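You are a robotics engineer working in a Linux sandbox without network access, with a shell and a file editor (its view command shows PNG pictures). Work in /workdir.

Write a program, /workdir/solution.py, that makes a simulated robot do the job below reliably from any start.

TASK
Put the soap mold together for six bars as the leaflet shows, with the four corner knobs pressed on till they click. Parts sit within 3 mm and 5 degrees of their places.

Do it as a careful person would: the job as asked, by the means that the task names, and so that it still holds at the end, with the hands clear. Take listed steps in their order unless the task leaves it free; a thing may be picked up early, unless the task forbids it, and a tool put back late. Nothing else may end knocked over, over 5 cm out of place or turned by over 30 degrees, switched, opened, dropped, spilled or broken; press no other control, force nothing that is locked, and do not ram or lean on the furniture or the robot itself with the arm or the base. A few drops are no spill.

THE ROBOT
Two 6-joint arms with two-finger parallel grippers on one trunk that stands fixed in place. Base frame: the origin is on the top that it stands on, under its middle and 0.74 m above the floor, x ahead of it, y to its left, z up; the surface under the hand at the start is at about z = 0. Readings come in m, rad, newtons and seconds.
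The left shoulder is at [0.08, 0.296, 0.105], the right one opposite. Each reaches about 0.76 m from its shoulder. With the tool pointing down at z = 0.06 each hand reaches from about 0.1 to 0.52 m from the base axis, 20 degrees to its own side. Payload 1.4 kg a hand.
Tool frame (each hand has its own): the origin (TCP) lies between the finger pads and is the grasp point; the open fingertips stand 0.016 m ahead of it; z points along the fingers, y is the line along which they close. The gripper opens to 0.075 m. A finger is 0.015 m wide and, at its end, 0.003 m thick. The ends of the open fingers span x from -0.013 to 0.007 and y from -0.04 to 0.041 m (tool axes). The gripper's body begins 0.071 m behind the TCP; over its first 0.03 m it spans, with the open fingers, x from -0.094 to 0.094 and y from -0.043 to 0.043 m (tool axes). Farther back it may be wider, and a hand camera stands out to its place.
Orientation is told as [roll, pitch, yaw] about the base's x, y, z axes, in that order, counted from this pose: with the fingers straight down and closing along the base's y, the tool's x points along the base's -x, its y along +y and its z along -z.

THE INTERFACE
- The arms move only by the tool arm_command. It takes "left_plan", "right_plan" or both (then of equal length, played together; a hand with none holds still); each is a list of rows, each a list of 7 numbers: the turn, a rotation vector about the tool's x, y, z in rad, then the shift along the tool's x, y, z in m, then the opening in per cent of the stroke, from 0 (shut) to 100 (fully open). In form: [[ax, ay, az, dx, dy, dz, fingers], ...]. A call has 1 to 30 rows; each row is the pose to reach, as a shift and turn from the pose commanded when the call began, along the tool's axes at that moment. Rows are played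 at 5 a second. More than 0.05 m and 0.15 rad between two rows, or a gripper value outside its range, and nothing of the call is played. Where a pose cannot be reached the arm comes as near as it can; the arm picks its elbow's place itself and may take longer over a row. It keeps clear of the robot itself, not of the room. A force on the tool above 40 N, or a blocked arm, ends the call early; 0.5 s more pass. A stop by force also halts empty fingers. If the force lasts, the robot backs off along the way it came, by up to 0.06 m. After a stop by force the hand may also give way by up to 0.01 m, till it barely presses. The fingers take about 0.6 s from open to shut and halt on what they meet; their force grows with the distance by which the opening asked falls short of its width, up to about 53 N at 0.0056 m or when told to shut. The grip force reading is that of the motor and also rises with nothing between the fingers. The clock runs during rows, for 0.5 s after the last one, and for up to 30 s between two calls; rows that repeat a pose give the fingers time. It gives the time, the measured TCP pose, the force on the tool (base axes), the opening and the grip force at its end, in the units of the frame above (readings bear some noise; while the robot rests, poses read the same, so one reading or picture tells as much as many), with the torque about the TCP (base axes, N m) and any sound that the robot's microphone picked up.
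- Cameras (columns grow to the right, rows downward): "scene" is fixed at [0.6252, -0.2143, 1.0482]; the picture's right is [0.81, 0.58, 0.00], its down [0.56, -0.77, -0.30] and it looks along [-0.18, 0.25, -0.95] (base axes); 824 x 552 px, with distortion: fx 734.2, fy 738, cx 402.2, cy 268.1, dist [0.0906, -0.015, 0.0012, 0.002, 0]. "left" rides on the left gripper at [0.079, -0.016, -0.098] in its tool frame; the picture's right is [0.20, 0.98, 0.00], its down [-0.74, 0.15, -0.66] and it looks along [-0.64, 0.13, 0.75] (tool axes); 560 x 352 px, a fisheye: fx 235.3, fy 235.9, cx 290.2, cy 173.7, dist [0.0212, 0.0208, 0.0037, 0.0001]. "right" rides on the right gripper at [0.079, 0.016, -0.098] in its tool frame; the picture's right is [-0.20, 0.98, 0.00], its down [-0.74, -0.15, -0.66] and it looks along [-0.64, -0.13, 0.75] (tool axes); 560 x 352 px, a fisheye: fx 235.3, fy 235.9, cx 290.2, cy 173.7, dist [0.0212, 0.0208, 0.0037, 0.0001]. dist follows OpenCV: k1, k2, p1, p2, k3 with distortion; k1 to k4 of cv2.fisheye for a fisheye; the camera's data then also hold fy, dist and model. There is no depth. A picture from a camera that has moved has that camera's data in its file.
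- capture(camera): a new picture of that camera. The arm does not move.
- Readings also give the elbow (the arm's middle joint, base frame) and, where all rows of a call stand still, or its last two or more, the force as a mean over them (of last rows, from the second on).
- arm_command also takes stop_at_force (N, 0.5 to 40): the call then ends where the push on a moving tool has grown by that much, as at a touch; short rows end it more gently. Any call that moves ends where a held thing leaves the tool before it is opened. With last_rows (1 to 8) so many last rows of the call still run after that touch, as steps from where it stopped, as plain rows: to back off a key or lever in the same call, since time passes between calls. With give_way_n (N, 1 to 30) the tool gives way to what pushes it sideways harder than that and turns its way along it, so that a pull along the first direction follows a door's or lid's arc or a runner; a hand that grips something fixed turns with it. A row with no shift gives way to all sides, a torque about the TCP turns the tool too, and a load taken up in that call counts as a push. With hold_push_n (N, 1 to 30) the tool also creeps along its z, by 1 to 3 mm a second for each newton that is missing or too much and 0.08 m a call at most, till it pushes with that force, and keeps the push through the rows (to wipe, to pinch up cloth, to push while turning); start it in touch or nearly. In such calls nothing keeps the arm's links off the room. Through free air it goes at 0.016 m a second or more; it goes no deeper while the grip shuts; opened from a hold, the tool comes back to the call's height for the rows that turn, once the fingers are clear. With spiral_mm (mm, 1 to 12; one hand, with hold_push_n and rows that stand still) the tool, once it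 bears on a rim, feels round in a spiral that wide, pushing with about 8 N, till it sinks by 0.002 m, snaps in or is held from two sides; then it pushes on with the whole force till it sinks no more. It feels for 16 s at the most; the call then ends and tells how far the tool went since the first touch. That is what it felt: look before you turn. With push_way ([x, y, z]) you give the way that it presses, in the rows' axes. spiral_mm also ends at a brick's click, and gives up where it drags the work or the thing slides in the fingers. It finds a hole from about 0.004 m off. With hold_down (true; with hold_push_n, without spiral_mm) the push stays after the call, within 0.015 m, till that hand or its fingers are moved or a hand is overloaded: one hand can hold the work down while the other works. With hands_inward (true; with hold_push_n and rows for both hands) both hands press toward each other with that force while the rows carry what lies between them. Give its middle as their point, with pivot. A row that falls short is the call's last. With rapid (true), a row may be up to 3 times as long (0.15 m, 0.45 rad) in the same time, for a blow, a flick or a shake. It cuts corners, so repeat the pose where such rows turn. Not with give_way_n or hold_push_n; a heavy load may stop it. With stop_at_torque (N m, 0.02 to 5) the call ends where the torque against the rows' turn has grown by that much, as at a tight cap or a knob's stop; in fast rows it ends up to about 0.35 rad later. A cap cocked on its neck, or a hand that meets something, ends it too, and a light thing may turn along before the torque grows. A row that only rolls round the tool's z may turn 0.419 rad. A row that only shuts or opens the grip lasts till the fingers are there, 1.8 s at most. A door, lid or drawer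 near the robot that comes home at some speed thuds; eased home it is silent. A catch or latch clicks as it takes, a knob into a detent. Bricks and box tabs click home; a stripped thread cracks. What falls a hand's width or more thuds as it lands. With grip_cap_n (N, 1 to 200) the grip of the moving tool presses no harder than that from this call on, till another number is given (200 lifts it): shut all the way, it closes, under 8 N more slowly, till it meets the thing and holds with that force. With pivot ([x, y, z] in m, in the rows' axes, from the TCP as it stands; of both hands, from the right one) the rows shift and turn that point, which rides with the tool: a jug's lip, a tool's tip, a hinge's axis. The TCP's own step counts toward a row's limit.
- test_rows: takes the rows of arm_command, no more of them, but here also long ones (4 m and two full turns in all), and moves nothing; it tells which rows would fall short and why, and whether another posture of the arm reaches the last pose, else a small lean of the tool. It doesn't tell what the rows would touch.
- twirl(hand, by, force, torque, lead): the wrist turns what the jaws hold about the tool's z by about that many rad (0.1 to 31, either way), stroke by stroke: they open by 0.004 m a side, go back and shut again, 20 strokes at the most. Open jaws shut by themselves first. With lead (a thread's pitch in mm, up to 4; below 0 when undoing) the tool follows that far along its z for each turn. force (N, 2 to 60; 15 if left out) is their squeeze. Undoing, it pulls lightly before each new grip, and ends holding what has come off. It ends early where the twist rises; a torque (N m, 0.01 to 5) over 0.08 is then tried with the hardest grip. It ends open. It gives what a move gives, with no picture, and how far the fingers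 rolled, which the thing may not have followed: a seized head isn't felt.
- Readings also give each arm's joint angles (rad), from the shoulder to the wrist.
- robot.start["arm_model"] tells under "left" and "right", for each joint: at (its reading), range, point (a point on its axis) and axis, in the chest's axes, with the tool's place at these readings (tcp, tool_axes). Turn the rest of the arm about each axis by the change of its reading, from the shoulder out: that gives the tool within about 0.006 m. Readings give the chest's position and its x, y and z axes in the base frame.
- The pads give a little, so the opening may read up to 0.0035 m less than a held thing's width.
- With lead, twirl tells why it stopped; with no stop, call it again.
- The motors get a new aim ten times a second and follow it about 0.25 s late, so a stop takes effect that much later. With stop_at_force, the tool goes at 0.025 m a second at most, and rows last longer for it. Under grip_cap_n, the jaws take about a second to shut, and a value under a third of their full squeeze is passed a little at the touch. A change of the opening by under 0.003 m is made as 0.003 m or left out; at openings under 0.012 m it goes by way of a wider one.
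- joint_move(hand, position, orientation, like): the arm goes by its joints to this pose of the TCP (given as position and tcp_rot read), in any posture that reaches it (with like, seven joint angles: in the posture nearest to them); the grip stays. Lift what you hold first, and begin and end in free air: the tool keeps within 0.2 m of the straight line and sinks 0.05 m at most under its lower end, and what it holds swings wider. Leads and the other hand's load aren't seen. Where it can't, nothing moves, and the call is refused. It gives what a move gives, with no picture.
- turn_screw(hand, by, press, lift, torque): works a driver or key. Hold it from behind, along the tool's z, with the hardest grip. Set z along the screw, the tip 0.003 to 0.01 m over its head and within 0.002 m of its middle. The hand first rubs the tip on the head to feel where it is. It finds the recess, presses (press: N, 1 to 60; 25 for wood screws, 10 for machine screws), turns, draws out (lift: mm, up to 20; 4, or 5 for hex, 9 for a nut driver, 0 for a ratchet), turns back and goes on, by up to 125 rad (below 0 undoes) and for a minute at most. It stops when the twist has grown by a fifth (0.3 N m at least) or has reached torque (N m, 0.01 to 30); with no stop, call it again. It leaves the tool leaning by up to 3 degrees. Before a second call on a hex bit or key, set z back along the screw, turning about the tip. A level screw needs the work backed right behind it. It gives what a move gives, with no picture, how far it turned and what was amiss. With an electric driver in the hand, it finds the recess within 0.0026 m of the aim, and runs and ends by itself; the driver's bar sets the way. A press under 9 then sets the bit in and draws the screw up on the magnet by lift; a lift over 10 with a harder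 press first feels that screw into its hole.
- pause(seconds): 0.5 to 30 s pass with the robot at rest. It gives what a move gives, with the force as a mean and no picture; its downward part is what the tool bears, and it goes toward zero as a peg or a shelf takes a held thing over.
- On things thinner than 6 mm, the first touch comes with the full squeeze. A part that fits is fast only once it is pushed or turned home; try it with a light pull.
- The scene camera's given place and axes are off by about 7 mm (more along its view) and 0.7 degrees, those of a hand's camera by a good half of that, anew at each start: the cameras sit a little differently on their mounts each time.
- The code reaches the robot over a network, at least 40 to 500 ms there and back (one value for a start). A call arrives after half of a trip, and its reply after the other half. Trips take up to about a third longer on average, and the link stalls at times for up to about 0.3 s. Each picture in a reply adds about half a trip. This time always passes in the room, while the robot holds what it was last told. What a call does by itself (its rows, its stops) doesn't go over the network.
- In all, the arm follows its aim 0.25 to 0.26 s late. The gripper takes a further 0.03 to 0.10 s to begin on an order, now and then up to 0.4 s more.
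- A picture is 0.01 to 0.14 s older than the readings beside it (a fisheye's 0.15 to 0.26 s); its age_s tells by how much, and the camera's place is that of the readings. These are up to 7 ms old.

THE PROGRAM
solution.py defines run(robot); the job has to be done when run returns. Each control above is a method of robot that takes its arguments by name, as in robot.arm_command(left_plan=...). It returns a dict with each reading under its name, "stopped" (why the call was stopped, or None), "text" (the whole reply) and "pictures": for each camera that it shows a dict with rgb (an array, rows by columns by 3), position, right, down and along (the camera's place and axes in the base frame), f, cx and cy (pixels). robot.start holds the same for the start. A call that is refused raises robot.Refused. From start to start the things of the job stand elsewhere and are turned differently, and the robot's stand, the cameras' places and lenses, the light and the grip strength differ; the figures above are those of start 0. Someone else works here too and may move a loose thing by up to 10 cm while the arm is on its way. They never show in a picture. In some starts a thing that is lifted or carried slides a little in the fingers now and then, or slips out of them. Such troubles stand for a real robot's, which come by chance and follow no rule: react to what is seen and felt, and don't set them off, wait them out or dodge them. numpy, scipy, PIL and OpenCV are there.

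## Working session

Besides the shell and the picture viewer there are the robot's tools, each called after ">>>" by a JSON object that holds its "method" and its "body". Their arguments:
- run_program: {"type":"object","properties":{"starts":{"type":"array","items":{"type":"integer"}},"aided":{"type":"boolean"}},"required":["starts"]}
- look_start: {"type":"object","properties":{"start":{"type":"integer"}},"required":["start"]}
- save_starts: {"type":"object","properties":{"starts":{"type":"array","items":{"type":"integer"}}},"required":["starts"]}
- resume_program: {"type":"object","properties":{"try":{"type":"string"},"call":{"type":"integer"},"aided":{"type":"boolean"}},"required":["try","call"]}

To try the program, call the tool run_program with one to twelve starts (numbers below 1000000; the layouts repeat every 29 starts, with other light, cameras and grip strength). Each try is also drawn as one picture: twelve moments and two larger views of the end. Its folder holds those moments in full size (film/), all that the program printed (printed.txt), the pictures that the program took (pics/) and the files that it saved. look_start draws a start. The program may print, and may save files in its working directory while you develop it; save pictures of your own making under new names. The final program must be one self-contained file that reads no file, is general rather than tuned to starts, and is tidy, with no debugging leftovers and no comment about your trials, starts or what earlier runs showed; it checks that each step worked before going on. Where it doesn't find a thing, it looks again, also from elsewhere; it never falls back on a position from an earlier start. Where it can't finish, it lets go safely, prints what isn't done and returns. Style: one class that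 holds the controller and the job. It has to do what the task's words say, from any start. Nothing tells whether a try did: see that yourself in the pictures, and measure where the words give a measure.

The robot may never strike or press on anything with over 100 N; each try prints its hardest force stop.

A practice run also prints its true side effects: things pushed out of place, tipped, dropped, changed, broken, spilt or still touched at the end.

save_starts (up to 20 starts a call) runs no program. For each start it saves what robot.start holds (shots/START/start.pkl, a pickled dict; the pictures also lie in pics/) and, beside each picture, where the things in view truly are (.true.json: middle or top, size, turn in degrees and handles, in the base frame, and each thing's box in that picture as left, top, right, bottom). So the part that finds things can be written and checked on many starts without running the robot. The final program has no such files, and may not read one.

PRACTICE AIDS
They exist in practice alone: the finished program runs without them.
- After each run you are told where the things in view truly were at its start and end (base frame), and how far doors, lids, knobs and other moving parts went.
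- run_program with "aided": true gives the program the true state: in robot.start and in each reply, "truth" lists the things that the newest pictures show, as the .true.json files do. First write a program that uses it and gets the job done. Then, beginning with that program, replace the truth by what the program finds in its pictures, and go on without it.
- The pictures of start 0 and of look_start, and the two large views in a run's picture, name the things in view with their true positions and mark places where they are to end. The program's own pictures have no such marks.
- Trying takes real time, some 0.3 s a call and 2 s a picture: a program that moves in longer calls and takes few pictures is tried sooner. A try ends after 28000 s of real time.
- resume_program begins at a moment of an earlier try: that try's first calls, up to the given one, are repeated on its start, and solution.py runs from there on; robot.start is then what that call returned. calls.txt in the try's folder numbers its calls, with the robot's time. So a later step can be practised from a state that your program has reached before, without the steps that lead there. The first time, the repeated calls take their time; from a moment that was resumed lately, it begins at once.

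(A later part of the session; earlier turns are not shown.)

```bash
cd /workdir && cat src/b_see.py
```

```text
# ---------------------------------------------------------------- the robot and its job

OPEN = 0.075
CELL = 0.005
FLAT = (0.05, 0.05)


class MoldAssembler:
    """Sees, moves and does the job. Frames are named: the hands, their cameras and the things."""

    def __init__(self, robot):
        self.robot, self.reading = robot, robot.start
        self.random = np.random.default_rng(0)
        self.state, self.cov, self.frames = np.zeros(0), np.zeros((0, 0)), {}
        self.joints, self.offsets, self.plays, self.seen_from = {}, {}, {}, {}
        self.command, self.opening, self.trim, self.homes, self.adrift = {}, {}, {}, {}, set()
        self.mirages, self.board_home = [], None
        shots = robot.start['pictures']
        self.add('scene', None, camera_pose(shots['scene']), spread(0.6, (6, 6, 12)))
        for hand in SIDE:
            self.joints[hand] = self.seen_from[hand] = joints_for(hand, self.read_pose(hand))
            self.offsets[hand], self.plays[hand] = self.allot(np.full(6, 2.2 * DEG)), self.allot(PLAY)
            self.add(hand, None, EYE, TOOL_PLAY)
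            self.add(hand + ' camera', hand, inv(self.read_pose(hand)) @ camera_pose(shots[hand]),
                     spread(0.4, (2.5, 2.5, 4)))

    # ------------------------------------------------------------ what is known

    def allot(self, sigmas):
        """Adds unknowns to the filter and returns where they are."""
        start = len(self.state)
        self.state = np.r_[self.state, 0 * sigmas]
        self.cov = np.pad(self.cov, (0, len(sigmas)))
        self.cov[start:, start:] = np.diag(sigmas ** 2)
        return slice(start, len(self.state))

    def add(self, name, parent, pose, sigmas, shape=None):
        """Puts a frame at a pose in its parent, forgetting where it was."""
        if name not in self.frames:
            self.frames[name] = Data(slot=self.allot(sigmas), shape=shape)
        frame = self.frames[name]
        frame.parent, frame.rest, frame.shape = parent, pose, shape or frame.shape
        self.state[frame.slot] = self.cov[frame.slot] = self.cov[:, frame.slot] = 0
        self.doubt(name, sigmas)

    def doubt(self, name, sigmas, axes=EYE):
        """Makes a frame's pose less sure: about its own axes, and along them or some others that are given in it."""
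        slot, root = self.frames[name].slot, np.diag(sigmas)
        root[3:] = axes[:3, :3] @ root[3:]
        self.cov[slot, slot] += root @ root.T

    def fade(self, slot, sigmas, keep):
        """Lets an error that comes and goes be forgotten in part."""
        self.state[slot] *= keep
        self.cov[slot] *= keep
        self.cov[:, slot] *= keep
        self.cov[slot, slot] += np.diag(sigmas ** 2) * (1 - keep ** 2)

    def bias(self, hand):
        return self.state[self.offsets[hand]] + self.state[self.plays[hand]]

    def pose(self, name, within=None):
        return self.locate(name)[0] if within is None else inv(self.locate(within)[0]) @ self.locate(name)[0]

    def locate(self, name):
        """A frame's true pose, and the twist about the origin that each unknown gives it."""
        if name is None:
            return EYE, np.zeros((6, len(self.state)))
        frame = self.frames[name]
        pose, twists = self.locate(frame.parent)
        if name in SIDE:
            links = arm_frames(name, self.joints[name] + self.bias(name))
            pose, axes = links[6], links[range(6), :3, AXES]
            twists[:, self.offsets[name]] = twists[:, self.plays[name]] = np.c_[axes, np.cross(links[:6, :3, 3], axes)].T
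        pose = pose @ frame.rest @ from_vector(self.state[frame.slot])
        own = twists[:, frame.slot]
        own[:3, :3] = own[3:, 3:] = pose[:3, :3]
        own[3:, :3] = np.cross(pose[:3, 3], pose[:3, :3].T).T
        return pose, twists

    def things(self):
        return [name for name, frame in self.frames.items() if frame.shape and len(frame.shape.boxes)]

    def on(self, parent):
        return [name for name in self.things() if self.frames[name].parent == parent]

    def read_pose(self, hand):
        pose = shift(*self.reading[hand + '_position'])
        pose[:3, :3] = Rotation.from_euler('xyz', self.reading[hand + '_tcp_rot']).as_matrix()
        return pose @ DOWN

    def gap(self, hand):
        return self.reading[hand + '_finger_gap']

    # ------------------------------------------------------------ matching pictures

    def snap(self, camera):
        if camera in SIDE:
            keep = np.exp(-0.03 - norm(self.joints[camera] - self.seen_from[camera]) / 0.5)
            self.fade(self.plays[camera], PLAY, keep)
            self.fade(self.frames[camera].slot, TOOL_PLAY, keep)
            self.seen_from[camera] = self.joints[camera]
        shot = self.robot.capture(camera=camera)['pictures'][camera]
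        return develop(camera + ' camera' if camera in SIDE else camera, shot)

    def concealed(self, camera, points, owner=None):
        """Which points the things or the arms hide from a camera."""
        eye = self.pose(camera)[None, :3, 3]
        gone = np.zeros(len(points), bool)
        covers = [(name, self.frames[name].shape.boxes, 0.2 * MM) for name in self.things()
                  if name != owner or self.frames[name].shape.kind == 'solid']
        for hand in SIDE:
            if self.frames[camera].parent == hand:
                covers.append((hand, gripper_boxes(self.gap(hand) + 2 * MM), -1.5 * MM))
                continue
            middles, radii = arm_balls(hand, self.joints[hand] + self.bias(hand), self.gap(hand))
            rays, ends = points - eye, middles - eye
            share = np.clip(rays @ ends.T / (rays ** 2).sum(1)[:, None], 0, 1)
            gone |= (norm(share[..., None] * rays[:, None] - ends, axis=2) < radii + 8 * MM).any(1)
        for name, boxes, skin in covers:
            back = inv(self.pose(name))
            gone[~gone] = hidden(carry(back, points[~gone]), carry(back, eye)[0], boxes, skin)
        return gone

    def outline(self, picture, name):
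        """Edge points of a thing that should show in the picture, some pixels apart, with their steps."""
        shape, view = self.frames[name].shape, self.pose(name, picture.camera)
        points, steps = knob_outline(inv(view)[:3, 3]) if shape is KNOB else (shape.points, shape.steps)
        pixels = project(picture, carry(view, points))
        pitch = norm(project(picture, carry(view, points + steps)) - pixels, axis=1)
        keep = in_view(picture, pixels) & (np.arange(len(points)) * 0.618034 % 1 < pitch / (1.5 if shape is KNOB else 4))
        if len(shape.boxes):
            keep[keep] = ~self.concealed(picture.camera, carry(self.pose(name), points[keep]), name)
        return points[keep], steps[keep]

    def imaged(self, picture, name, points, steps):
        """Where edge points fall in the picture, their normals there, and how the unknowns move them in space."""
        (pose, twists), (camera, camera_twists) = self.locate(name), self.locate(picture.camera)
        view = inv(camera) @ pose
        seen = carry(view, points)
        pixels = project(picture, seen)
        normals = (project(picture, carry(view, points + 0.1 * steps)) - pixels)[:, ::-1] * [-1, 1]
        twists = twists - camera_twists
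        turns = camera[:3, :3].T @ twists[:3]
        moves = camera[:3, :3].T @ (twists[3:] + np.cross(twists[:3].T, camera[:3, 3]).T)
        return Data(seen=seen, pixels=pixels, normals=normals / (norm(normals, axis=1)[:, None] + 1e-12),
                    twists=np.r_[turns, moves])

    def guesses(self, picture, names):
        """States that lay the outlines near edges, evolved from all that the present doubt allows."""
        values, vectors = np.linalg.eigh(self.cov)
        root = vectors * np.sqrt(np.maximum(values, 0))
        seen, normals, motion = [], [], []
        for name in names:
            points, steps = self.outline(picture, name)
            some = self.random.permutation(len(points))[:max(60, 360 // len(names))]
            edge = self.imaged(picture, name, points[some], steps[some])
            twists = (edge.twists @ root).T
            seen.append(edge.seen)
            normals.append(edge.normals)
            motion.append(np.cross(twists[:, None, :3], edge.seen) + twists[:, None, 3:])
        seen, normals, motion = np.concatenate(seen), np.concatenate(normals), np.concatenate(motion, 1)
        if len(seen) < 20:
            return []
        swing = (motion / norm(seen, axis=1)[:, None]).reshape(len(root), -1) * picture.lens['f'] / np.sqrt(len(seen))
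        basis, sizes, _ = np.linalg.svd(swing, full_matrices=False)
        if sizes[0] < 1.5:
            return []
        basis, sizes = basis[:, sizes > 0.5], sizes[sizes > 0.5]
        motion = np.float32(basis.T @ motion.reshape(len(root), -1))
        sector = np.int32(np.round(np.arctan2(normals[:, 1], normals[:, 0]) * 8 / np.pi)) % 8
        crowd = 1.3 * self.random.standard_normal((1500, len(sizes)))
        for level in np.round(np.linspace(np.clip(np.log(sizes[0] / 3.75) / np.log(1.5), 0, 4), 0, 3)):
            odds = edge_odds(picture, 1.5 ** (level + 1))
            for _ in range(4):
                pixels = project(picture, np.float32(seen) + (np.float32(crowd) @ motion).reshape(len(crowd), -1, 3))
                column, row = np.moveaxis(np.int32(np.clip(pixels + 0.5, 0, picture.size - 1)), -1, 0)
                support = np.float32(odds[sector, row, column]) * in_view(picture, pixels)
                merit = 120 * support.mean(1) - (crowd ** 2).sum(1) / 2
                best = crowd[np.argsort(-merit)[:90]]
                a, b, c = best[self.random.integers(len(best), size=(3, 400))]
                crowd = np.r_[best, a + 0.5 * (b - c)]
        distinct = []
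        for one in best:
            if all(norm((one - other) * sizes) > 3 for other in distinct):
                distinct.append(one)
        return [self.state + root @ basis @ one for one in distinct[:3]]

    def refine(self, picture, names, start):
        """Pulls the outlines onto the picture's edges from a state. Leaves the filter as it was."""
        prior, self.state = self.state, start
        unit = np.eye(len(prior))
        for turn, reach in enumerate((4, 3, 3, 2, 2, 2)):
            if turn in (0, 3):
                outlines = {name: self.outline(picture, name) for name in names}
            fit = Data(information={}, quality={}, counts={}, score=0)
            pull = 0 * prior
            for name, (points, steps) in outlines.items():
                fit.counts[name], fit.quality[name] = len(points), 0
                if len(points) < 8:
                    continue
                edge = self.imaged(picture, name, points, steps)
                miss, clear = nearest_edges(picture, edge.pixels, edge.normals, reach)
                slopes = np.stack([((project(picture, edge.seen + step) - edge.pixels) * edge.normals).sum(1) / 1e-5
                                   for step in 1e-5 * np.eye(3)], 1)
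                slopes = np.c_[np.cross(edge.seen, slopes), slopes]
                weighted = slopes.T * clear / (1 + (miss / (0.35 * reach)) ** 2) / (0.5 * reach) ** 2
                fit.information[name] = edge.twists.T @ (weighted @ slopes) @ edge.twists
                pull += edge.twists.T @ (weighted @ miss)
                hits = np.sqrt(clear) * np.exp(-miss ** 2 / 1.6)
                fit.quality[name] = hits.mean()
                fit.score += 0.5 * (hits - 0.35).sum()
            information = sum(fit.information.values(), 0 * unit)
            gain = np.linalg.solve(information @ self.cov + unit, pull + information @ (self.state - prior))
            self.state = prior + self.cov @ gain
        fit.state, self.state = self.state, prior
        fit.score -= gain @ self.cov @ gain / 2
        return fit

    def match(self, picture, names):
        starts = [self.state] + self.guesses(picture, names)
        return max((self.refine(picture, names, start) for start in starts), key=lambda fit: fit.score)

    def learn(self, picture, names, fit=None):
        """Matches things in a picture, learns from those that fit and returns their names."""
        fit = fit or self.match(picture, names)
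        good = [name for name in names if fit.quality[name] > GOOD_FIT]
        if good and any(name not in good for name in fit.information):
            fit = self.refine(picture, good, fit.state)
        if good:
            information = sum(fit.information.values(), 0 * self.cov)
            cov = np.linalg.solve(self.cov @ information + np.eye(len(self.state)), self.cov)
            self.state, self.cov = fit.state, (cov + cov.T) / 2
        return good

    # ------------------------------------------------------------ searching the table

    def overhead(self, picture, cell=CELL):
        """Returns the table's grid and a function that lays a colour cue, as seen at some height, onto it."""
        grid = np.stack(np.meshgrid(np.arange(-0.1, 1.1, cell), np.arange(-0.5, 0.8, cell), indexing='ij'), -1)
        view = inv(self.pose(picture.camera))

        def lay(image, height):
            pixels = project(picture, carry(view, np.dstack([grid, np.full(grid.shape[:2], height)])))
            return sample(image, pixels), in_view(picture, pixels)

        colours, seen = lay(picture.smooth, 0)
        colours = colours[seen & (abs(grid - [0.45, 0]) < [0.35, 0.3]).all(2)]
        tint = colours[:, 0] / (colours[:, 2] + 1)
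        cues = colour_cues(picture.smooth, np.median(colours[tint < np.percentile(tint, 60)], 0))
        return grid, lambda cue, height: np.multiply(*lay(np.float32(cues[cue]), height))

    def candidates(self, picture, name, near=None):
        """The likeliest poses of a flat-standing thing, by its colours."""
        grid, lay = self.overhead(picture)
        layers = {key: lay(*key) for key in {patch[:2] for patch in PATTERNS[name]}}
        span = np.arange(-50, 51) * CELL
        best, best_yaw = np.full(grid.shape[:2], -9.), np.zeros(grid.shape[:2])
        for yaw in np.arange(0, 180 if name == 'base' else 360, 5) * DEG:
            u, v = np.add.outer(span * np.cos(yaw), span * np.sin(yaw)), np.add.outer(-span * np.sin(yaw), span * np.cos(yaw))
            kernels = dict.fromkeys(layers, 0)
            for cue, height, x, y, half_x, half_y, weight in PATTERNS[name]:
                patch = (abs(u - x) < half_x) & (abs(v - y) < half_y)
                kernels[cue, height] += weight * patch / patch.sum()
            votes = sum(cv2.filter2D(layers[key], -1, np.float32(kernels[key]), borderType=cv2.BORDER_CONSTANT)
                        for key in layers)
            if name == 'leaflet':
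                towards = self.pose(picture.camera)[:2, 3] - grid
                votes[towards @ [np.sin(yaw), -np.cos(yaw)] < 0.5 * norm(towards, axis=2)] = -9
            best, best_yaw = np.maximum(best, votes), np.where(votes > best, yaw, best_yaw)
        if near is not None:
            best[norm(grid - near, axis=2) > 0.2] = -9
        poses = []
        for _ in range(6 if name == 'leaflet' else 3):
            cell = np.unravel_index(best.argmax(), best.shape)
            poses.append(planar(*grid[cell], best_yaw[cell]))
            best[norm(grid - grid[cell], axis=2) < 0.03] = -9
        return poses

    def find(self, picture, name):
        """Searches the scene picture for the base, a board or the leaflet. Tells whether it is there."""
        before = self.pose(name) if name in self.frames else None
        poses = self.candidates(picture, name, None if before is None else before[:2, 3])
        loose = spread(FLAT + (4,), (30, 25, 0.2) if name == 'leaflet' else (6, 6, 0.2))
        if before is None:
            self.add(name, None, EYE, loose, SHAPES[name])
            for index, (kind, stand) in enumerate(STANDS.get(name, ())):
                self.add(f'{kind} {index}', name, stand, IN_CLIPS, PLATES[kind])
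        elif name != 'leaflet':
            period = np.pi if name == 'base' else np.pi / 2
            poses = [planar(*pose[:2, 3], yaw_of(before) + wrap(yaw_of(pose) - yaw_of(before), period))
                     for pose in poses]
        if before is None and name in STANDS:
            poses = [pose @ spin(Z, turn) for pose in poses for turn in (0, np.pi)]
        names, trials = self.family(name), []
        for pose in poses + ([] if before is None else [before]):
            self.add(name, None, pose, loose)
            trials.append((self.match(picture, names).score, pose))
        self.add(name, None, max(trials, key=lambda trial: trial[0])[1], loose)
        if name in self.learn(picture, names):
            return True
        if before is not None:
            self.add(name, None, before, loose)
        return False

    def dark_spots(self, picture):
        """Where the scene picture shows spots of a knob's size that are darker than all around, the likeliest first."""
        cell, height = 2 * MM, 0.016
        grid, lay = self.overhead(picture, cell)
        dark, votes = lay('dark', height), 0
        for angle in np.arange(16) * np.pi / 8:
            steps = np.outer([6 * MM, 10 * MM, 13 * MM, 22 * MM], [np.cos(angle), np.sin(angle)]) / cell
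            *inside, outside = (np.roll(dark, step, (0, 1)) for step in np.int32(steps.round()))
            votes = votes + np.clip((np.max(inside, 0) + np.mean(inside, 0)) / 2 - outside, -0.2, 0.3) / 4.8
        votes = cv2.blur(votes, (3, 3)) - cv2.blur(lay('green', height) + lay('wood', height) ** 4 / 2, (9, 9))
        peaks = (votes == cv2.dilate(votes, np.ones((15, 15)))) & (votes > 0.6)
        places = np.c_[grid[peaks], np.full(peaks.sum(), height)]
        strayed = distance_to(SHAPES['short board'].boxes[:1], carry(inv(self.pose('short board')), places))
        places = places[np.argsort(np.clip(strayed - 0.03, 0, 0.4) / 2 - votes[peaks])]
        return places[~self.concealed('scene', places) & (self.room_at(places) > 0)]

    def spot_knobs(self, picture):
        """Notes, roughly, where the loose knobs are."""
        names = [name for name in KNOBS if name not in self.frames or self.frames[name].parent is None]
        for name in self.waiting('knob'):
            if name in names:
                self.frames[name].shape = None
        places = []
        for place in self.dark_spots(picture):
            if all(norm((place - other)[:2]) > 0.02 for other in places + self.mirages):
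                places.append(place)
        for name, place in zip(names, places):
            self.add(name, None, shift(*place), spread(0, 4), KNOB)

    def knob_rests(self, place):
        """How a knob may lie on the scene camera's ray to a place: flat, on its side or leaning on a board's edge."""
        eye, rests = self.pose('scene')[:3, 3], []
        board = min((self.pose(name) for name in STANDS), key=lambda pose: norm(pose[:3, 3] - place))
        local = carry(inv(board), place[None])[0, :2]
        beyond = abs(local) - SHAPES['short board'].boxes[0, 1, :2]
        for floor, possible in ((0, beyond.max() > 0), (BOARD_TOP, beyond.max() < 0.012)):
            if possible:
                rests += [(floor, 0, 0, (0.3, 0.3))] + [(floor, yaw, 88 * DEG, (8, 2)) for yaw in HEADINGS[:12:2]]
        for axis in (X, Y):
            if -0.008 < beyond[axis] < 0.025 and beyond.max() < 0.025:
                outward = yaw_of(board) + axis * np.pi / 2 + np.pi * (local[axis] < 0)
                rests.append((0, outward, 32 * DEG, (4, 5)))
        for floor, yaw, tilt, doubt in rests:
            middle = eye + (place - eye) * (floor + knob_height(tilt) - eye[Z]) / (place - eye)[Z]
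            yield shift(*middle) @ spin(Z, yaw) @ spin(Y, tilt), spread(doubt + (0,), 0)

    def hole_shows(self, picture, name):
        """Whether the face of a knob that is turned to the camera has the hole in its middle."""
        view = self.pose(name, picture.camera)
        radii, angles = np.meshgrid(np.array([1, 2, 3, 8, 10, 12]) * MM, HEADINGS)
        face = np.sign(inv(view)[Z, 3]) * KNOB_HALF
        points = np.dstack([radii * np.cos(angles), radii * np.sin(angles), 0 * radii + face])
        light = sample(picture.smooth, project(picture, carry(view, points))).mean(2)
        log('     face', round(np.percentile(light[:, :3], 30) / np.median(light[:, 3:]), 2), np.median(light[:, 3:]), (inv(view)[:3, 3] / norm(view[:3, 3])).round(2))
        return np.percentile(light[:, :3], 30) < 0.75 * np.median(light[:, 3:])

    def make_out(self, picture, name):
        """Finds how a loose knob lies from a hand's picture. Tells whether there is one."""
        def suppose(pose, sigmas):
            self.add(name, None, pose, sigmas)
            self.doubt(name, spread(0, (4, 4, 0.5)), inv(pose))

        trials, place = [], self.pose(name)[:3, 3]
        for rest in self.knob_rests(place):
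            suppose(*rest)
            trials.append((self.match(picture, [name]).score, rest))
        log('     rests', ' '.join(f'{np.arccos(rest[0][2, 2]) / DEG:.0f}/{rest[0][2, 3] / MM:.0f}:{score:.0f}' for score, rest in trials))
        suppose(*max(trials, key=lambda trial: trial[0])[1])
        if self.learn(picture, [name]):
            return True
        self.mirages.append(place)
        return False
```

```bash
cd /workdir && cat src/c_move.py
```

```text
    def family(self, name):
        return [name] + [part for part in self.on(name) if self.frames[part].shape is not KNOB]

    def in_sight(self, picture, groups):
        return [name for group in groups for name in self.family(group) if len(self.outline(picture, name)[0]) >= 25]

    def look(self, hand, target, wide=False):
        """Takes a picture with a hand's camera and matches a thing, its neighbours and what the hand holds."""
        picture = self.snap(hand)
        groups = [self.frames[target].parent or target] + (['base', *STANDS] if wide else [])
        names = list(dict.fromkeys([target] + self.in_sight(picture, self.on(hand) + groups)))
        held = [name for name in names if self.frames[name].parent == hand]
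        for name in names:
            self.doubt(name, IN_HAND if name in held else CREEP)
        fit = self.match(picture, names)
        if fit.quality[target] < GOOD_FIT:
            self.doubt(groups[0], spread(FLAT + (4,), (12, 12, 0)))
            self.fade(self.plays[hand], 2 * PLAY, 0.5)
            fit = self.match(picture, names)
        for name in held:
            cov = self.cov.copy()
            self.doubt(name, SLIPPED)
            slipped = self.match(picture, names)
            if slipped.score > fit.score + 2: log('     slip gain', round(slipped.score - fit.score, 1))
            if slipped.score > fit.score + 4:
                fit = slipped
            else:
                self.cov = cov
        for name in [target] + held:
            if fit.quality[name] < GOOD_FIT:
                raise RuntimeError(f'the {name} is not where it was expected')
        self.learn(picture, names, fit)
        return picture

    def survey(self):
        """Parks both arms and finds the things again in the scene picture."""
        for hand in SIDE:
            self.park(hand)
        picture = self.snap('scene')
        for name in SHAPES:
            self.refind(picture, name)
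        self.spot_knobs(picture)

    def refind(self, picture, name):
        if name in self.frames:
            self.doubt(name, spread(FLAT + (1,), (3, 3, 0)))
            fit = self.match(picture, self.family(name))
            if fit.quality[name] > 0.65:
                self.learn(picture, self.family(name), fit)
                return
        if not self.find(picture, name):
            raise RuntimeError(f'the {name} cannot be found')

    # ------------------------------------------------------------ keeping clear

    def ease(self, hand, poses):
        return slack(joints_for(hand, poses) - self.bias(hand))

    def room_at(self, points, ignore=()):
        """Distance from points to the nearest thing or fixed part of the robot, as far as it is under 5 cm."""
        columns = [(0, 0, 0.05, 9.)] + [(*root_of(hand)[:2], 0.05, 0.15) for hand in SIDE]
        room = np.min([np.maximum(norm(points[..., :2] - [x, y], axis=-1) - radius, points[..., Z] - height)
                       for x, y, radius, height in columns], 0)
        for name in self.things():
            if name not in ignore:
                boxes, local = self.frames[name].shape.boxes, carry(inv(self.pose(name)), points)
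                gaps = distance_to(np.array([[boxes[:, 0].min(0), boxes[:, 1].max(0)]]), local)
                gaps[gaps < 0.1] = distance_to(boxes, local[gaps < 0.1])
                room = np.minimum(room, gaps)
        return room

    def clearance(self, hand, joints, gap=None, ignore=()):
        """How far an arm and its load are from everything else at each of some true joint angles."""
        middles, radii = arm_balls(hand, joints, self.gap(hand) if gap is None else gap)
        tool = arm_frames(hand, joints)[..., 6, :, :]
        for name in self.on(hand):
            boxes = self.frames[name].shape.boxes
            (x0, y0, z0), (x1, y1, z1) = boxes[:, 0].min(0), boxes[:, 1].max(0)
            hull = np.array(list(product(np.linspace(x0, x1, 9), (y0, y1), (z0, z1))))
            middles = np.concatenate([middles, carry(tool @ self.pose(name, hand), hull)], -2)
            radii = np.r_[radii, np.zeros(len(hull))]
        other = 'left' if hand == 'right' else 'right'
        others, other_radii = arm_balls(other, self.joints[other] + self.bias(other), self.gap(other))
        apart = (norm(middles[..., None, :] - others, axis=-1) - other_radii).min(-1) - 0.02
        room = np.minimum(self.room_at(middles, list(ignore) + self.on(hand)), np.minimum(apart, middles[..., Z]))
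        if 'leaflet' in self.frames:
            room = np.minimum(room, 0.12 - carry(inv(self.pose('leaflet')), middles)[..., Y])
        return (room - radii).min(-1)

    def route(self, hand, start, end):
        """A way through joint space that keeps clear, directly or over ever bolder random via points."""
        def dense(corners):
            legs = [np.linspace(a, b, int(abs((b - a) * [2, 2, 1.5, 1, 1, 1]).max() / 0.06) + 2)
                    for a, b in zip(corners, corners[1:])]
            return np.concatenate([legs[0]] + [leg[1:] for leg in legs[1:]])

        def is_clear(way, margin):
            places = arm_frames(hand, way)[:, 6, :3, 3]
            from_ends = norm(places[:, None] - places[[0, -1]], axis=2)
            needed = np.minimum(margin, (at_ends - 2 * MM + 0.1 * from_ends).min(1))
            return slack(way - self.bias(hand)).min() > least_slack and (self.clearance(hand, way) > needed).all()

        def lifted(joints, bold):
            pose = arm_frames(hand, joints)[6]
            inward = (root_of(hand) - pose[:3, 3]) * [1, 1, 0] * self.random.uniform(0, 0.3)
            pose = shift(*inward + [0, 0, self.random.uniform(0.01, 0.04 + 0.15 * bold)]) @ pose
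            return joints_for(hand, pose) + np.eye(6)[0] * self.random.normal(0, 0.5 * bold)

        ends = np.array([start, end])
        at_ends, least_slack = self.clearance(hand, ends), min(0.05, slack(ends - self.bias(hand)).min() - 0.01)
        for bold in np.linspace(0, 1, 600):
            vias = [lifted(start, bold), lifted(end, bold)]
            vias.insert(1, np.mean(vias, 0) + bold * self.random.normal([0, -0.3, 0, 0, 0, 0], 0.3))
            way = dense([start] + [via for via in vias if bold and self.random.random() < 0.6] + [end])
            margin = 0.025 - 0.015 * bold
            if is_clear(np.r_[way[:-1:5], way[-1:]], margin) and is_clear(way, margin):
                return way
        raise RuntimeError(f'the {hand} arm finds no clear way')

    # ------------------------------------------------------------ moving

    def note(self, reply):
        self.reading = reply
        self.joints = {hand: joints_for(hand, self.read_pose(hand)) for hand in SIDE}

    def send(self, hand, poses, **options):
        """Commands tool poses, one a row, in the robot's own uncorrected terms."""
        for first in range(0, len(poses), 30):
            part = poses[first:first + 30]
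            rows = np.c_[to_vector(inv(self.command[hand]) @ part), np.full(len(part), self.opening[hand])]
            self.note(self.robot.arm_command(**{hand + '_plan': rows.tolist()}, **options))
            self.command[hand] = part[-1]
            if self.reading['stopped']:
                self.command[hand] = self.read_pose(hand)
                self.adrift.add(hand)
                raise RuntimeError(f"the {hand} arm was stopped: {self.reading['stopped']}")

    def synchronise(self, hand):
        """In free air, makes the commanded pose a known one."""
        pose, (q1, q2, q3, q4, q5, q6), side = self.read_pose(hand), self.joints[hand].tolist(), -SIDE[hand]
        self.note(self.robot.joint_move(
            hand=hand, position=pose[:3, 3].tolist(), like=[side * q1, q2, 0, q3, q4, side * q5 + np.pi / 2, side * q6],
            orientation=Rotation.from_matrix((pose @ DOWN)[:3, :3]).as_euler('xyz').tolist()))
        self.command[hand] = pose
        self.adrift.discard(hand)

    def aim(self, hand, poses):
        """The joint readings at which the tool truly has these poses."""
        return joints_for(hand, poses @ inv(from_vector(self.state[self.frames[hand].slot]))) - self.bias(hand)

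    def follow(self, hand, joints, step=0.03, rest=1):
        """Commands a way of joint readings in rows of about the given length, then rests for some rows."""
        poses = np.r_[self.command[hand][None], arm_frames(hand, joints)[:, 6]]
        rows = []
        for start, end in zip(poses, poses[1:]):
            move = to_vector(inv(start) @ end)
            count = int(max(norm(move[:3]) / 4, norm(move[3:])) / step) + 1
            rows.extend(between(start, end, np.arange(1, count + 1) / count))
        self.send(hand, np.array(rows + rows[-1:] * rest))

    def travel_to_joints(self, hand, end):
        if hand in self.adrift:
            self.synchronise(hand)
        way = self.route(hand, self.joints[hand] + self.bias(hand), end)
        self.trim[hand] = np.zeros(6)
        self.follow(hand, np.r_[way[2:-1:2], way[-1:]] - self.bias(hand), rest=2)

    def travel(self, hand, goal):
        """Brings a tool to a true pose by a clear way, with the other arm out of the way."""
        self.park('left' if hand == 'right' else 'right')
        if self.ease(hand, goal) < 0:
            raise RuntimeError(f'the {hand} hand cannot reach its goal')
        self.travel_to_joints(hand, self.aim(hand, goal) + self.bias(hand))

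    def park(self, hand):
        if abs(self.joints[hand] - self.homes[hand]).max() > 0.1:
            self.travel_to_joints(hand, self.homes[hand] + self.bias(hand))

    def glide(self, hand, goal, step=0.008):
        """Moves a tool straight to a true pose."""
        self.follow(hand, self.aim(hand, goal[None]) + self.trim[hand], step)

    def steer(self, hand, goal):
        """Glides to a true pose and learns what the joints' friction takes away. Returns the distance left."""
        self.glide(hand, goal)
        self.trim[hand] = np.clip(self.trim[hand] + 0.8 * (self.aim(hand, goal) - self.joints[hand]), -0.02, 0.02)
        return norm((self.pose(hand) - goal)[:3, 3])

    def relax(self, hand):
        """Commands the pose that the hand has, so that it stops pushing."""
        self.trim[hand] = np.zeros(6)
        self.follow(hand, self.joints[hand][None], 0.008)

    def rise(self, hand, height, step=0.012):
        """Moves a tool straight up, and back towards the shoulder as far as its reach demands."""
        pose = self.pose(hand)
        inward = (root_of(hand) - pose[:3, 3]) * [1, 1, 0]
        goals = shift(*(np.outer(np.linspace(0, 0.2, 21), inward) + [0, 0, height]).T) @ pose
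        self.glide(hand, goals[np.argmax(self.ease(hand, goals) > min(0.05, self.ease(hand, pose)))], step)

    def set_gap(self, hand, gap):
        self.opening[hand] = 100 * gap / OPEN
        self.send(hand, np.tile(self.command[hand], (4, 1, 1)))

    def prepare(self):
        """Calibrates the hand cameras by the open fingers and folds both arms up, away from the table."""
        for hand in SIDE:
            self.opening[hand], self.trim[hand] = 100, np.zeros(6)
            self.homes[hand] = np.array([self.joints[hand][0], -0.55, 1.7, 1.35, 0, 0])
            self.synchronise(hand)
            self.follow(hand, np.linspace(self.joints[hand], self.homes[hand], 10)[1:])
            self.add(hand + ' fingers', hand, EYE, spread(0, 0.1), finger_shape(hand))
            self.learn(self.snap(hand), [hand + ' fingers'])
```

```bash
cd /workdir && head -c 29000 src/d_job.py
```

```text
    # ------------------------------------------------------------ planning

    def waiting(self, kind):
        """The plates of a kind that are not in the mold yet."""
        return [name for name in self.things() if name.startswith(kind) and self.frames[name].parent != 'base']

    def free_seats(self, kind):
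        taken = [self.frames[name].rest[:3, 3] for name in self.on('base') if name.startswith(kind)]
        return [seat for seat in SEATS[kind] if all(norm(seat[:3, 3] - place) > 0.01 for place in taken)]

    def plate_ease(self, hand, kind, poses):
        """How easily a hand holds a plate at, and hovering over, some poses: by pose, end and tilt."""
        tools = poses[..., None, None, :, :] @ plate_grips(kind)
        return np.minimum(self.ease(hand, tools), self.ease(hand, shift(z=HOVER) @ tools)) - 0.1 * abs(TILTS - 35 * DEG)

    def pull_needed(self):
        """The shortest shift of the long board after which a hand takes its plates easily, and that hand."""
        board, parts = self.pose('long board'), self.family('long board')[1:]
        hand = min(SIDE, key=lambda hand: norm(root_of(hand) - board[:3, 3]))
        if not parts:
            return EYE, hand
        inward = yaw_of(board) if (root_of(hand) - board[:3, 3]) @ board[:3, X] > 0 else yaw_of(board) + np.pi
        length, heading = (part.ravel() for part in np.meshgrid(np.arange(0, 0.2, 0.01), np.arange(-25, 26, 5) * DEG))
        moves = shift(length * np.cos(inward + heading), length * np.sin(inward + heading))
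        ease = np.min([self.plate_ease(hand, part[:-2], moves @ self.pose(part))[..., TILTS < 46 * DEG].max((1, 2))
                       for part in parts], 0)
        if ease[0] > COMFORT / 2:
            return EYE, hand
        room = self.room_at(carry(moves @ board, rim_of('long board')), self.family('long board') + self.family('base'))
        merit = np.minimum(ease, 0.8 * COMFORT) - 0.3 * length + 8 * np.minimum(room.min(1), 0.025) - 0.01 * abs(heading)
        return moves[merit.argmax()], hand

    def workability(self, bases, pull):
        """How easily the hardest of the remaining steps is done, for some poses of the base."""
        worst = np.full(len(bases), np.inf)
        for kind in PLATES:
            parts = [(pull if self.frames[name].parent == 'long board' else EYE) @ self.pose(name)
                     for name in self.waiting(kind) if self.frames[name].parent in STANDS]
            fetch = {hand: self.plate_ease(hand, kind, np.array(parts)).max(1).min(0) if parts else 1 for hand in SIDE}
            for seat in self.free_seats(kind):
                worst = np.minimum(worst, np.max([np.minimum(self.plate_ease(hand, kind, bases @ seat), fetch[hand])
                                                  for hand in SIDE], (0, 2, 3)))
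        tops = carry(bases, POSTS + [0, 0, 0.04])
        press = np.max([self.ease(hand, pinching(tops, heading_to(hand, tops), 25 * DEG)) for hand in SIDE], 0).min(1)
        return np.minimum(worst, press)

    def base_room(self, bases, pull=EYE):
        """How far the base is from other things, the place where the long board is to go, and the table's sides."""
        rim = carry(bases, rim_of('base'))
        board = distance_to(SHAPES['long board'].boxes[:1], carry(inv(pull @ self.pose('long board')), rim))
        room = np.minimum(self.room_at(rim, ['base'] + self.on('base')), np.minimum(board, 0.355 - abs(rim[..., Y])))
        return room.min(-1)

    def plan_tow(self, pull):
        """The tow by one post that brings the base nearest to a good place: hand, grip on the base and way."""
        base = self.pose('base')
        places = np.array(list(product(np.arange(0.24, 0.6, 0.02), np.arange(-0.26, 0.3, 0.02), np.arange(18) * 10 * DEG)))
        places = places[self.base_room(planar(*places.T), pull) > 0.025]
        merit = self.workability(planar(*places.T), pull)
        places = places[merit >= min(merit.max() - 0.03, COMFORT + 0.03)]
        moves = np.array(list(product(np.arange(-0.3, 0.31, 0.025), np.arange(-0.3, 0.31, 0.025), (-1, 0, 1))))
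        moves = moves[(norm(moves[:, :2], axis=1) > 0.02) & (norm(moves[:, :2], axis=1) < 0.31)]
        options = []
        for post in POSTS:
            ways = towed(base, post, moves)
            off = np.hypot(norm(ways[:, -1, None, :2, 3] - places[:, :2], axis=2),
                           0.25 * wrap(yaw_of(ways[:, -1])[:, None] - places[:, 2], np.pi))
            costs = np.sort(off, 1)[:, :6].mean(1) + 0.05 * norm(moves[:, :2], axis=1) + 0.01 * abs(moves[:, 2])
            some = np.argsort(costs)[:400]
            costs = costs[some] + 3 * np.maximum(0.015 - self.base_room(ways[some]), 0).max(1)
            options += [(cost, post, way, twist) for cost, way, twist in zip(costs, ways[some], moves[some, 2])]
        for _, post, way, twist in sorted(options, key=lambda option: option[0]):
            about = shift(*post)
            leads = way @ about @ spin(Z, twist * np.minimum(np.arange(1, len(way) + 1) * 10, 22) * DEG) @ inv(about)
            hand, grip = self.post_grip(post, leads)
            if hand:
                return hand, grip, leads, way[-1]
        raise RuntimeError('there is no way to bring the base within reach')

    def post_grip(self, post, way):
        """A hand and a grip on a post with which it can follow the base along a way."""
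        base = self.pose('base')
        grips = shift(*(post - 2 * MM * np.sign(post))[:2], 0.057) @ pointing(
            np.arange(4)[:, None] * 90 * DEG, np.arange(0, 51, 5) * DEG).reshape(-1, 4, 4)
        poses = np.r_[(shift(z=0.05) @ base)[None], base[None], way[1::3], shift(z=0.03) @ way[-1:]]
        options = [(min(ease, 0.3) - 0.2 * grip[Z, X] ** 2, hand, grip) for hand in SIDE
                   for ease, grip in zip(self.ease(hand, poses[:, None] @ grips).min(0), grips) if ease > 0.1]
        for _, hand, grip in sorted(options, key=lambda option: -option[0]):
            joints = joints_for(hand, poses @ grip)
            if (self.clearance(hand, joints[:2], 0.05).min() > 0.008
                    and self.clearance(hand, joints, 0.03, self.family('base')).min() > 0.015):
                return hand, grip
        return None, None

    def plan_plate(self, kind):
        """The easiest way to move a plate of a kind into the mold: hand, plate, grip and seat."""
        options = []
        for hand, part, seat in product(SIDE, self.waiting(kind), self.free_seats(kind)):
            fetch = self.plate_ease(hand, kind, self.pose(part))
            place = self.plate_ease(hand, kind, self.pose('base') @ seat)
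            for end, way, tilt in product(range(2), range(2), range(len(TILTS))):
                ease = min(fetch[end, tilt], place[way, tilt])
                options.append((min(ease, 0.3) - 0.15 * abs(TILTS[tilt] - 35 * DEG), hand, part, end, way, tilt, seat))
        for ease, hand, part, end, way, tilt, seat in sorted(options, key=lambda option: -option[0]):
            grips = plate_grips(kind)[:, tilt]
            tools = np.array([self.pose(part) @ grips[end], self.pose('base') @ seat @ grips[way]])
            if ease > 0 and self.clearance(hand, joints_for(hand, tools), 0.02, [part]).min() > 2 * MM:
                return hand, part, grips[end], seat @ HALF_TURNS[way] @ HALF_TURNS[end]
        raise RuntimeError(f'no hand reaches both a {kind} and its place')

    # ------------------------------------------------------------ making room to work

    def reach_for(self, hand, name, grip, gap, height=0.055):
        """Opens the fingers and brings them down to a grip on a thing, looking from above and from close by."""
        self.opening[hand] = 100 * gap / OPEN
        self.travel(hand, shift(z=height) @ self.pose(name) @ grip)
        self.look(hand, name, wide=True)
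        self.steer(hand, shift(z=0.55 * height) @ self.pose(name) @ grip)
        self.look(hand, name)
        self.steer(hand, shift(z=0.006) @ self.pose(name) @ grip)
        for _ in range(3):
            if self.steer(hand, self.pose(name) @ grip) < 1.5 * MM:
                break

    def close_on(self, hand, name, width):
        self.set_gap(hand, 0)
        if not width - 3.5 * MM < self.gap(hand) < width + 3 * MM:
            raise RuntimeError(f'the {hand} hand has not got hold of the {name}')

    def bring_base(self):
        """Tows the base by its posts until the remaining steps are within easy reach."""
        for count in range(6):
            pull, _ = self.pull_needed()
            base = self.pose('base')[None]
            if self.workability(base, pull)[0] > COMFORT - 0.03 * (count + 1) and (
                    pull is EYE or self.base_room(base, pull)[0] > 0.008):
                return
            hand, grip, way, end = self.plan_tow(pull)
            self.reach_for(hand, 'base', grip, 0.05, 0.05)
            self.close_on(hand, 'base', 0.024)
            tools = shift(z=0.004) @ way @ grip
            move = (tools[-1] - tools[0])[:3, 3]
            tools = np.r_[tools, shift(*move / norm(move) * 0.028) @ tools[-1:]]
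            self.follow(hand, self.aim(hand, tools), 0.012, 3)
            self.relax(hand)
            self.set_gap(hand, 0.05)
            log('   tow plan', end[:2, 3], yaw_of(end) / DEG, 'from', base[0, :2, 3], yaw_of(base[0]) / DEG)
            self.add('base', None, end, spread(FLAT + (8,), (15, 15, 0.2)))
            self.rise(hand, 0.05)
            self.park(hand)
            self.refind(self.snap('scene'), 'base')
        raise RuntimeError('the base does not come within reach')

    def bring_board(self):
        """Draws the long board within reach by one of its plates, which jams in its clips when it is leant."""
        for lean in (8, 10, 12, 14):
            pull, hand = self.pull_needed()
            if pull is EYE:
                return
            options = []
            for part, turn, tilt in product(self.family('long board')[1:], HALF_TURNS, np.arange(30, 61, 3) * DEG):
                grip = turn @ shift(0.012 - self.frames[part].shape.half, 0, 0.042) @ pointing(0, tilt)
                tool = self.pose(part) @ grip
                ease = min(self.ease(hand, tool), self.ease(hand, shift(z=0.035) @ tool) + 0.03, 0.15)
                options.append((ease - 0.2 * tilt, part, grip))
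            _, part, grip = max(options, key=lambda option: option[0])
            self.reach_for(hand, part, grip, 0.04, 0.035)
            self.close_on(hand, part, self.frames[part].shape.thickness)
            self.board_home = self.pose('long board') if self.board_home is None else self.board_home
            plate, move = self.pose(part), pull[:3, 3]
            leant = plate @ spin(X, lean * DEG * np.sign(self.pose(part, 'long board')[Y, 3])) @ grip
            shares = np.linspace(0, 1 + 0.02 / norm(move), 8)
            tools = shift(*np.outer(move, shares)) @ leant @ spin(Y, -np.minimum(shares, 0.5) * 20 * DEG)
            self.follow(hand, self.aim(hand, tools), 0.008, 3)
            self.glide(hand, pull @ plate @ grip @ spin(Y, -10 * DEG))
            self.relax(hand)
            self.set_gap(hand, 0.03)
            self.add('long board', None, pull @ self.pose('long board'), spread(FLAT + (4,), (15, 10, 0.2)))
            self.doubt(part, spread(0, (10, 0, 0)))
            self.rise(hand, 0.05)
            self.park(hand)
            self.refind(self.snap('scene'), 'long board')
        raise RuntimeError('the long board does not come within reach')

    # ------------------------------------------------------------ the plates

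    def take(self, hand, part, grip, gap, width):
        """Grips a part; from then on it rides with the hand, squared up between the pads."""
        self.reach_for(hand, part, grip, gap)
        error = to_vector(self.pose(part, hand) @ grip)
        self.close_on(hand, part, width)
        self.add(part, hand, from_vector(error * [0, 1, 0, 1, 0, 1]) @ inv(grip), GRIPPED)

    def holding_at(self, hand, part, pose):
        """The tool poses that put the held part at some poses on the base."""
        return self.pose('base') @ pose @ inv(self.pose(part, hand))

    def offset(self, part, seat):
        """How a part is turned and shifted against its seat."""
        return to_vector(inv(seat) @ self.pose(part, 'base'))

    def line_up(self, hand, part, seat, height):
        """Brings a held part down to a height over its seat in steps, each making up for what the last one missed."""
        for above, look in ((11, False), (7, True), (3.5, False), (0, False)):
            self.steer(hand, self.holding_at(hand, part, seat @ shift(z=height + above * MM)))
            if look:
                self.look(hand, 'base')
        log('   aligned', (self.offset(part, seat) / spread(1, 1)).round(1))

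    def sway(self, hand, part, seat, size):
        """Rubs a held part about over its seat under a light, straight push."""
        height, rows = self.offset(part, seat)[5], np.arange(1, 31)[:, None]
        waves = np.sin(2 * np.pi * rows / [11, 9, 13, 15, 6.5, 4] + self.random.uniform(0, 6, 6))
        waves *= spread((0.3, 0.4, 0.4), (2, 2, 0.7)) * size * np.sqrt(abs(np.sin(np.pi * rows / len(rows))))
        joints = self.aim(hand, self.holding_at(hand, part, seat @ shift(z=height) @ from_vector(waves)))
        self.follow(hand, joints + windup(hand, self.joints[hand], self.pose(part)[:3, 3], [0, 0, -2.5]))
        self.look(hand, 'base')

    def lower(self, hand, part, seat, low):
        """Lets a held part down towards its seat, swaying it ever wider where it hangs. Tells whether it got low."""
        stuck = 0
        while stuck < 4 and self.offset(part, seat)[5] > low + 0.7 * MM * stuck:
            height = self.offset(part, seat)[5]
            if stuck:
                self.sway(hand, part, seat, stuck + 0.3)
            else:
                self.glide(hand, self.holding_at(hand, part, seat @ shift(z=max(height - 0.01, low - 0.004))), 0.003)
            log('   down', stuck, (self.offset(part, seat) / spread(1, 1)).round(1))
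            stuck = 0 if height - self.offset(part, seat)[5] > 2.5 * MM else stuck + 1
        return stuck < 4

    def fit_plate(self, kind):
        hand, part, grip, seat = self.plan_plate(kind)
        board = self.frames[part].parent
        self.take(hand, part, grip, 0.034, PLATES[kind].thickness)
        self.relax(hand)
        self.doubt(board, spread(FLAT + (1,), (2, 2, 0)))
        self.rise(hand, 0.025, 0.005)
        self.rise(hand, HOVER - 0.02)
        self.insert(hand, part, seat)

    def insert(self, hand, part, seat):
        self.travel(hand, self.holding_at(hand, part, seat @ shift(z=HOVER)))
        self.look(hand, 'base')
        height = 0.054
        for _ in range(4):
            self.line_up(hand, part, seat, height)
            if self.lower(hand, part, seat, 1.5 * MM) or self.offset(part, seat)[5] < 8 * MM:
                break
            height = self.offset(part, seat)[5] + 8 * MM
        else:
            raise RuntimeError(f'the {part} does not go in')
        self.relax(hand)
        self.set_gap(hand, 0.02)
        self.add(part, 'base', seat, spread((1, 1, 0.5), (0.6, 0.6, 3)))
        self.rise(hand, 0.06)
        self.look(hand, part)
        log('   end', (self.offset(part, seat) / spread(1, 1)).round(1))

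    # ------------------------------------------------------------ the knobs

    def knob_grips(self, hand, name, tilts):
        """Clear and easy tool poses at a loose knob: their ease, their tilts and the poses."""
        pose = self.pose(name)
        flat = abs(pose[Z, Z]) > 0.98
        headings = HEADINGS if flat else np.arctan2(pose[Y, Z], pose[X, Z]) + np.array([0, np.pi])
        headings, tilts = (part.ravel() for part in np.meshgrid(headings, tilts))
        tools = pinching(pose[:3, 3], headings, tilts, 3 * MM if flat else 7 * MM)
        ways = shift(z=np.array([0, 0.025, 0.05]))[:, None] @ tools
        ease = self.ease(hand, ways).min(0)
        good = ease > 0.05
        room = self.clearance(hand, joints_for(hand, ways[:, good]), KNOB_GAP, [name]).min(0, initial=1)
        ease[good] = np.where(room > 0, np.minimum(ease[good], 0.3) + 10 * np.minimum(room, 0.004) - 0.04, -1)
        return ease[ease > 0], tilts[ease > 0], tools[ease > 0]

    def pressing(self, hand):
        """For each tilt, how well a hand presses a knob onto the post where that is hardest, and the tool's pose."""
        places = np.array([(self.pose('base') @ seat)[:3, 3] for seat in self.free_seats('knob')])
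        tools = pinching(places, heading_to(hand, places), PRESS_TILTS[:, None])
        ease = np.minimum(self.ease(hand, tools), self.ease(hand, shift(z=0.04) @ tools))
        return np.minimum(ease, 0.25) - 0.3 * abs(PRESS_TILTS[:, None] - 15 * DEG), tools

    def plan_knob(self, name):
        """The best way to take a knob that lies flat straight to a post: merit, hand, and the tool's two poses."""
        options = [(-1, None, None, None)]
        for hand in SIDE if self.pose(name)[Z, Z] > 0.98 else ():
            merits, presses = self.pressing(hand)
            for ease, tilt, tool in zip(*self.knob_grips(hand, name, PRESS_TILTS)):
                row = abs(PRESS_TILTS - tilt).argmin()
                turn = abs(joints_for(hand, tool)[5])
                options += [(min(ease, merit) - 0.01 * turn, hand, tool, press)
                            for merit, press in zip(merits[row], presses[row])]
        return max(options, key=lambda option: option[0])

    def plan_relay(self, name):
        """The best way to lay a knob flat on a board where it is easy to fetch: hand and the tool's two poses."""
        grid = np.array(list(product(np.arange(-0.08, 0.081, 0.02), np.arange(-0.09, 0.091, 0.03), [0.024])))
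        spots = np.concatenate([carry(self.pose(board), grid) for board in STANDS])
        spots = spots[self.room_at(spots + [0, 0, 0.026], [name]) > 0.0395]
        fetch = np.max([np.minimum(self.ease(hand, pinching(spots, heading_to(hand, spots), PRESS_TILTS[:, None])),
                                   self.pressing(hand)[0].max(1)[:, None]).max(0) for hand in SIDE], 0)
        spots = spots[fetch > fetch.max() - 0.03] * [1, 1, 0]
        options = []
        for hand in SIDE:
            downs = pointing(HEADINGS[:, None], KNOB_TILTS).reshape(-1, 4, 4)
            for ease, _, tool in zip(*self.knob_grips(hand, name, KNOB_TILTS)):
                held = inv(tool) @ self.pose(name)
                knobs = downs @ held
                lean = np.arccos(np.clip(knobs[:, Z, Z], -1, 1))
                lift = BOARD_TOP + knob_height(lean) + MM - knobs[:, Z, 3]
                some = np.flatnonzero(lean < lean.min() + 25 * DEG)
                spot = spots[self.random.integers(len(spots), size=len(some))]
                tools = shift(spot[:, X], spot[:, Y], lift[some]) @ downs[some]
                easy = np.minimum(np.minimum(self.ease(hand, tools), self.ease(hand, shift(z=0.04) @ tools)), ease)
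                merits = np.minimum(easy, 0.2) - 0.3 * np.maximum(lean[some] - 10 * DEG, 0) - (easy < 0.03)
                options += [(merit, hand, tool, end) for merit, end in zip(merits, tools) if merit > -0.8]
        for _, hand, tool, end in sorted(options, key=lambda option: -option[0]):
            if self.clearance(hand, joints_for(hand, shift(z=3 * MM) @ end), KNOB_GAP, [name]) > 0:
                return hand, tool, end
        raise RuntimeError(f'no hand gets at the {name}')

    def inspect(self, name):
        """Looks at a loose knob from close by, with the hand that is likely to take it."""
        place = self.pose(name)[:3, 3]
        _, hand, tool, _ = self.plan_knob(name)
        views = [(1, hand, shift(z=0.05) @ tool)] if hand else []
        for hand in SIDE:
            tools = pinching(place + [0, 0, 0.06], HEADINGS[:, None], PRESS_TILTS).reshape(-1, 4, 4)
            joints = joints_for(hand, tools)
            merits = np.minimum(self.ease(hand, tools), 10 * self.clearance(hand, joints, KNOB_GAP).clip(-1, 0.025))
            views += [(merit - 0.02 * abs(turn), hand, tool) for merit, turn, tool in zip(merits, joints[:, 5], tools)]
        _, hand, tool = max(views, key=lambda view: view[0])
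        self.opening[hand] = 100 * KNOB_GAP / OPEN
        self.travel(hand, tool)
        picture = self.snap(hand)
        self.learn(picture, self.in_sight(picture, ['base', *STANDS]))
        if not self.make_out(picture, name):
            raise RuntimeError(f'the {name} is not where it was expected')
        self.tell_faces(picture, name)

    def tell_faces(self, picture, name):
        """Turns a knob's frame over if the picture shows that its hole is on the other side. Tells whether it did."""
        eye = self.pose(picture.camera, name)[:3, 3]
        wrong = abs(eye[Z]) > 0.4 * norm(eye) and self.hole_shows(picture, name) != (eye[Z] < 0)
        if wrong:
            self.add(name, None, self.pose(name) @ spin(Y, np.pi), spread((3, 3, 0), 2))
        return wrong

    def fit_knob(self):
        self.survey()
        if not self.waiting('knob'):
            raise RuntimeError('no loose knob is in sight')
        name = max(self.waiting('knob'), key=lambda name: self.plan_knob(name)[0])
        self.inspect(name)
        merit, hand, tool, end = self.plan_knob(name)
        log('   knob plan', name, round(merit, 2), hand, self.pose(name)[:3, 3], self.pose(name)[:3, 2])
        if merit < 0.03:
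            return self.lay_flat(name)
        self.take(hand, name, inv(self.pose(name)) @ tool, KNOB_GAP, 2 * KNOB_RADIUS)
        self.rise(hand, 0.04)
        knob = inv(self.pose('base')) @ end @ self.pose(name, hand)
        seat = min(self.free_seats('knob'), key=lambda seat: norm((seat - knob)[:3, 3])) @ spin(Z, yaw_of(knob))
        self.travel(hand, self.holding_at(hand, name, seat @ shift(z=0.035)))
        self.look(hand, 'base')
        for _ in range(4):
            self.line_up(hand, name, seat, 0.0135)
            if self.lower(hand, name, seat, 5 * MM):
                break
        else:
            raise RuntimeError(f'the {name} does not go onto its pin')
        self.press(hand, name, seat)
        self.set_gap(hand, KNOB_GAP)
        self.add(name, 'base', seat, spread((1, 1, 0), (0.5, 0.5, 3)))
        self.rise(hand, 0.04)
        self.look(hand, name)
        log('   end', (self.offset(name, seat) / spread(1, 1)).round(1))

    def press(self, hand, name, seat):
        """Presses a held knob down its pin ever harder until it clicks."""
        joints, last = self.aim(hand, self.holding_at(hand, name, seat)), 0
        newton = windup(hand, joints, self.pose(name)[:3, 3], [0, 0, -1])
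        for force in (4, 8, 12, 16, 20, 24, 28, 32):
            self.follow(hand, joints + np.outer(np.linspace(last, force, 4)[1:], newton))
            last = force
            log('   press', force, (self.offset(name, seat) / spread(1, 1)).round(1), self.reading[hand + '_force'], [k for k in self.reading if 'sound' in k])
        self.follow(hand, joints + np.outer(np.linspace(last, 0, 8)[1:], newton))
        self.look(hand, 'base')
        log('   pressed', (self.offset(name, seat) / spread(1, 1)).round(1))

    def lay_flat(self, name):
        """Moves a knob that is hard to get at, or does not lie flat, to a free place on a board."""
        for _ in range(2):
            hand, tool, end = self.plan_relay(name)
            self.travel(hand, shift(z=0.04) @ tool)
            if not self.tell_faces(self.look(hand, name), name):
                break
        else:
            raise RuntimeError(f'it is not clear which way round the {name} lies')
        self.take(hand, name, inv(self.pose(name)) @ tool, KNOB_GAP, 2 * KNOB_RADIUS)
        self.rise(hand, 0.04)
        self.travel(hand, shift(z=0.04) @ end)
        self.steer(hand, shift(z=0.01) @ end)
        self.glide(hand, end)
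        self.set_gap(hand, KNOB_GAP)
        self.add(name, None, self.pose(name), spread(5, 3))
        self.rise(hand, 0.04)

    def return_board(self):
        """Pushes the long board back to its place with the tips of the open fingers."""
        for _ in range(4):
            board = self.pose('long board')
            move = (self.board_home - board)[:3, 3] * [1, 1, 0]
            if norm(move) < 0.022 and abs(wrap(yaw_of(board) - yaw_of(self.board_home))) < 15 * DEG:
                return
            turn = max(HALF_TURNS, key=lambda turn: (board @ turn)[:3, X] @ move)
            way = between(board, self.board_home, np.linspace(0, 1, 7)) @ turn @ shift(-0.115, 0, 3 * MM)
            way = np.r_[way[:1] @ shift(-0.018), way[1:], way[-1:] @ shift(0.008)]
            options = []
            for hand, first, last in product(SIDE, PRESS_TILTS, TILTS[:4]):
                tools = way @ pointing(0, np.linspace(first, last, len(way))) @ shift(-4 * MM, 0, -16 * MM)
                raised = shift(z=0.004) @ tools
                room = self.clearance(hand, joints_for(hand, raised), OPEN, ['long board']).min()
                options.append((min(self.ease(hand, tools).min(), 0.2) + 20 * min(room, 0.002) - 0.1 * (first + last), hand, tools))
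            _, hand, tools = max(options, key=lambda option: option[0])
            self.opening[hand] = 100
            self.travel(hand, shift(z=0.04) @ tools[0])
            self.look(hand, 'long board')
            tools = self.pose('long board') @ inv(board) @ tools
            self.steer(hand, shift(z=0.01) @ tools[0])
            self.steer(hand, tools[0])
            self.follow(hand, self.aim(hand, tools[1:]) + self.trim[hand], 0.012)
            self.glide(hand, shift(*-0.02 * move / norm(move)) @ self.pose(hand))
            self.add('long board', None, self.board_home, spread(FLAT + (4,), (15, 10, 0.2)))
            self.rise(hand, 0.05)
            self.survey()
        raise RuntimeError('the long board does not go back to its place')

    def run(self):
        self.prepare()
        self.survey()
        self.bring_base()
        self.bring_board()
        for kind in PLATES:
            while self.waiting(kind):
                self.fit_plate(kind)
        if self.board_home is not None:
            self.survey()
            self.return_board()
        while self.free_seats('knob'):
            self.fit_knob()
        self.survey()
```

```bash
cd /workdir && tail -c +29001 src/d_job.py; cat src/e_tail.py
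```

```text
def run(robot):
    MoldAssembler(robot).run()
```

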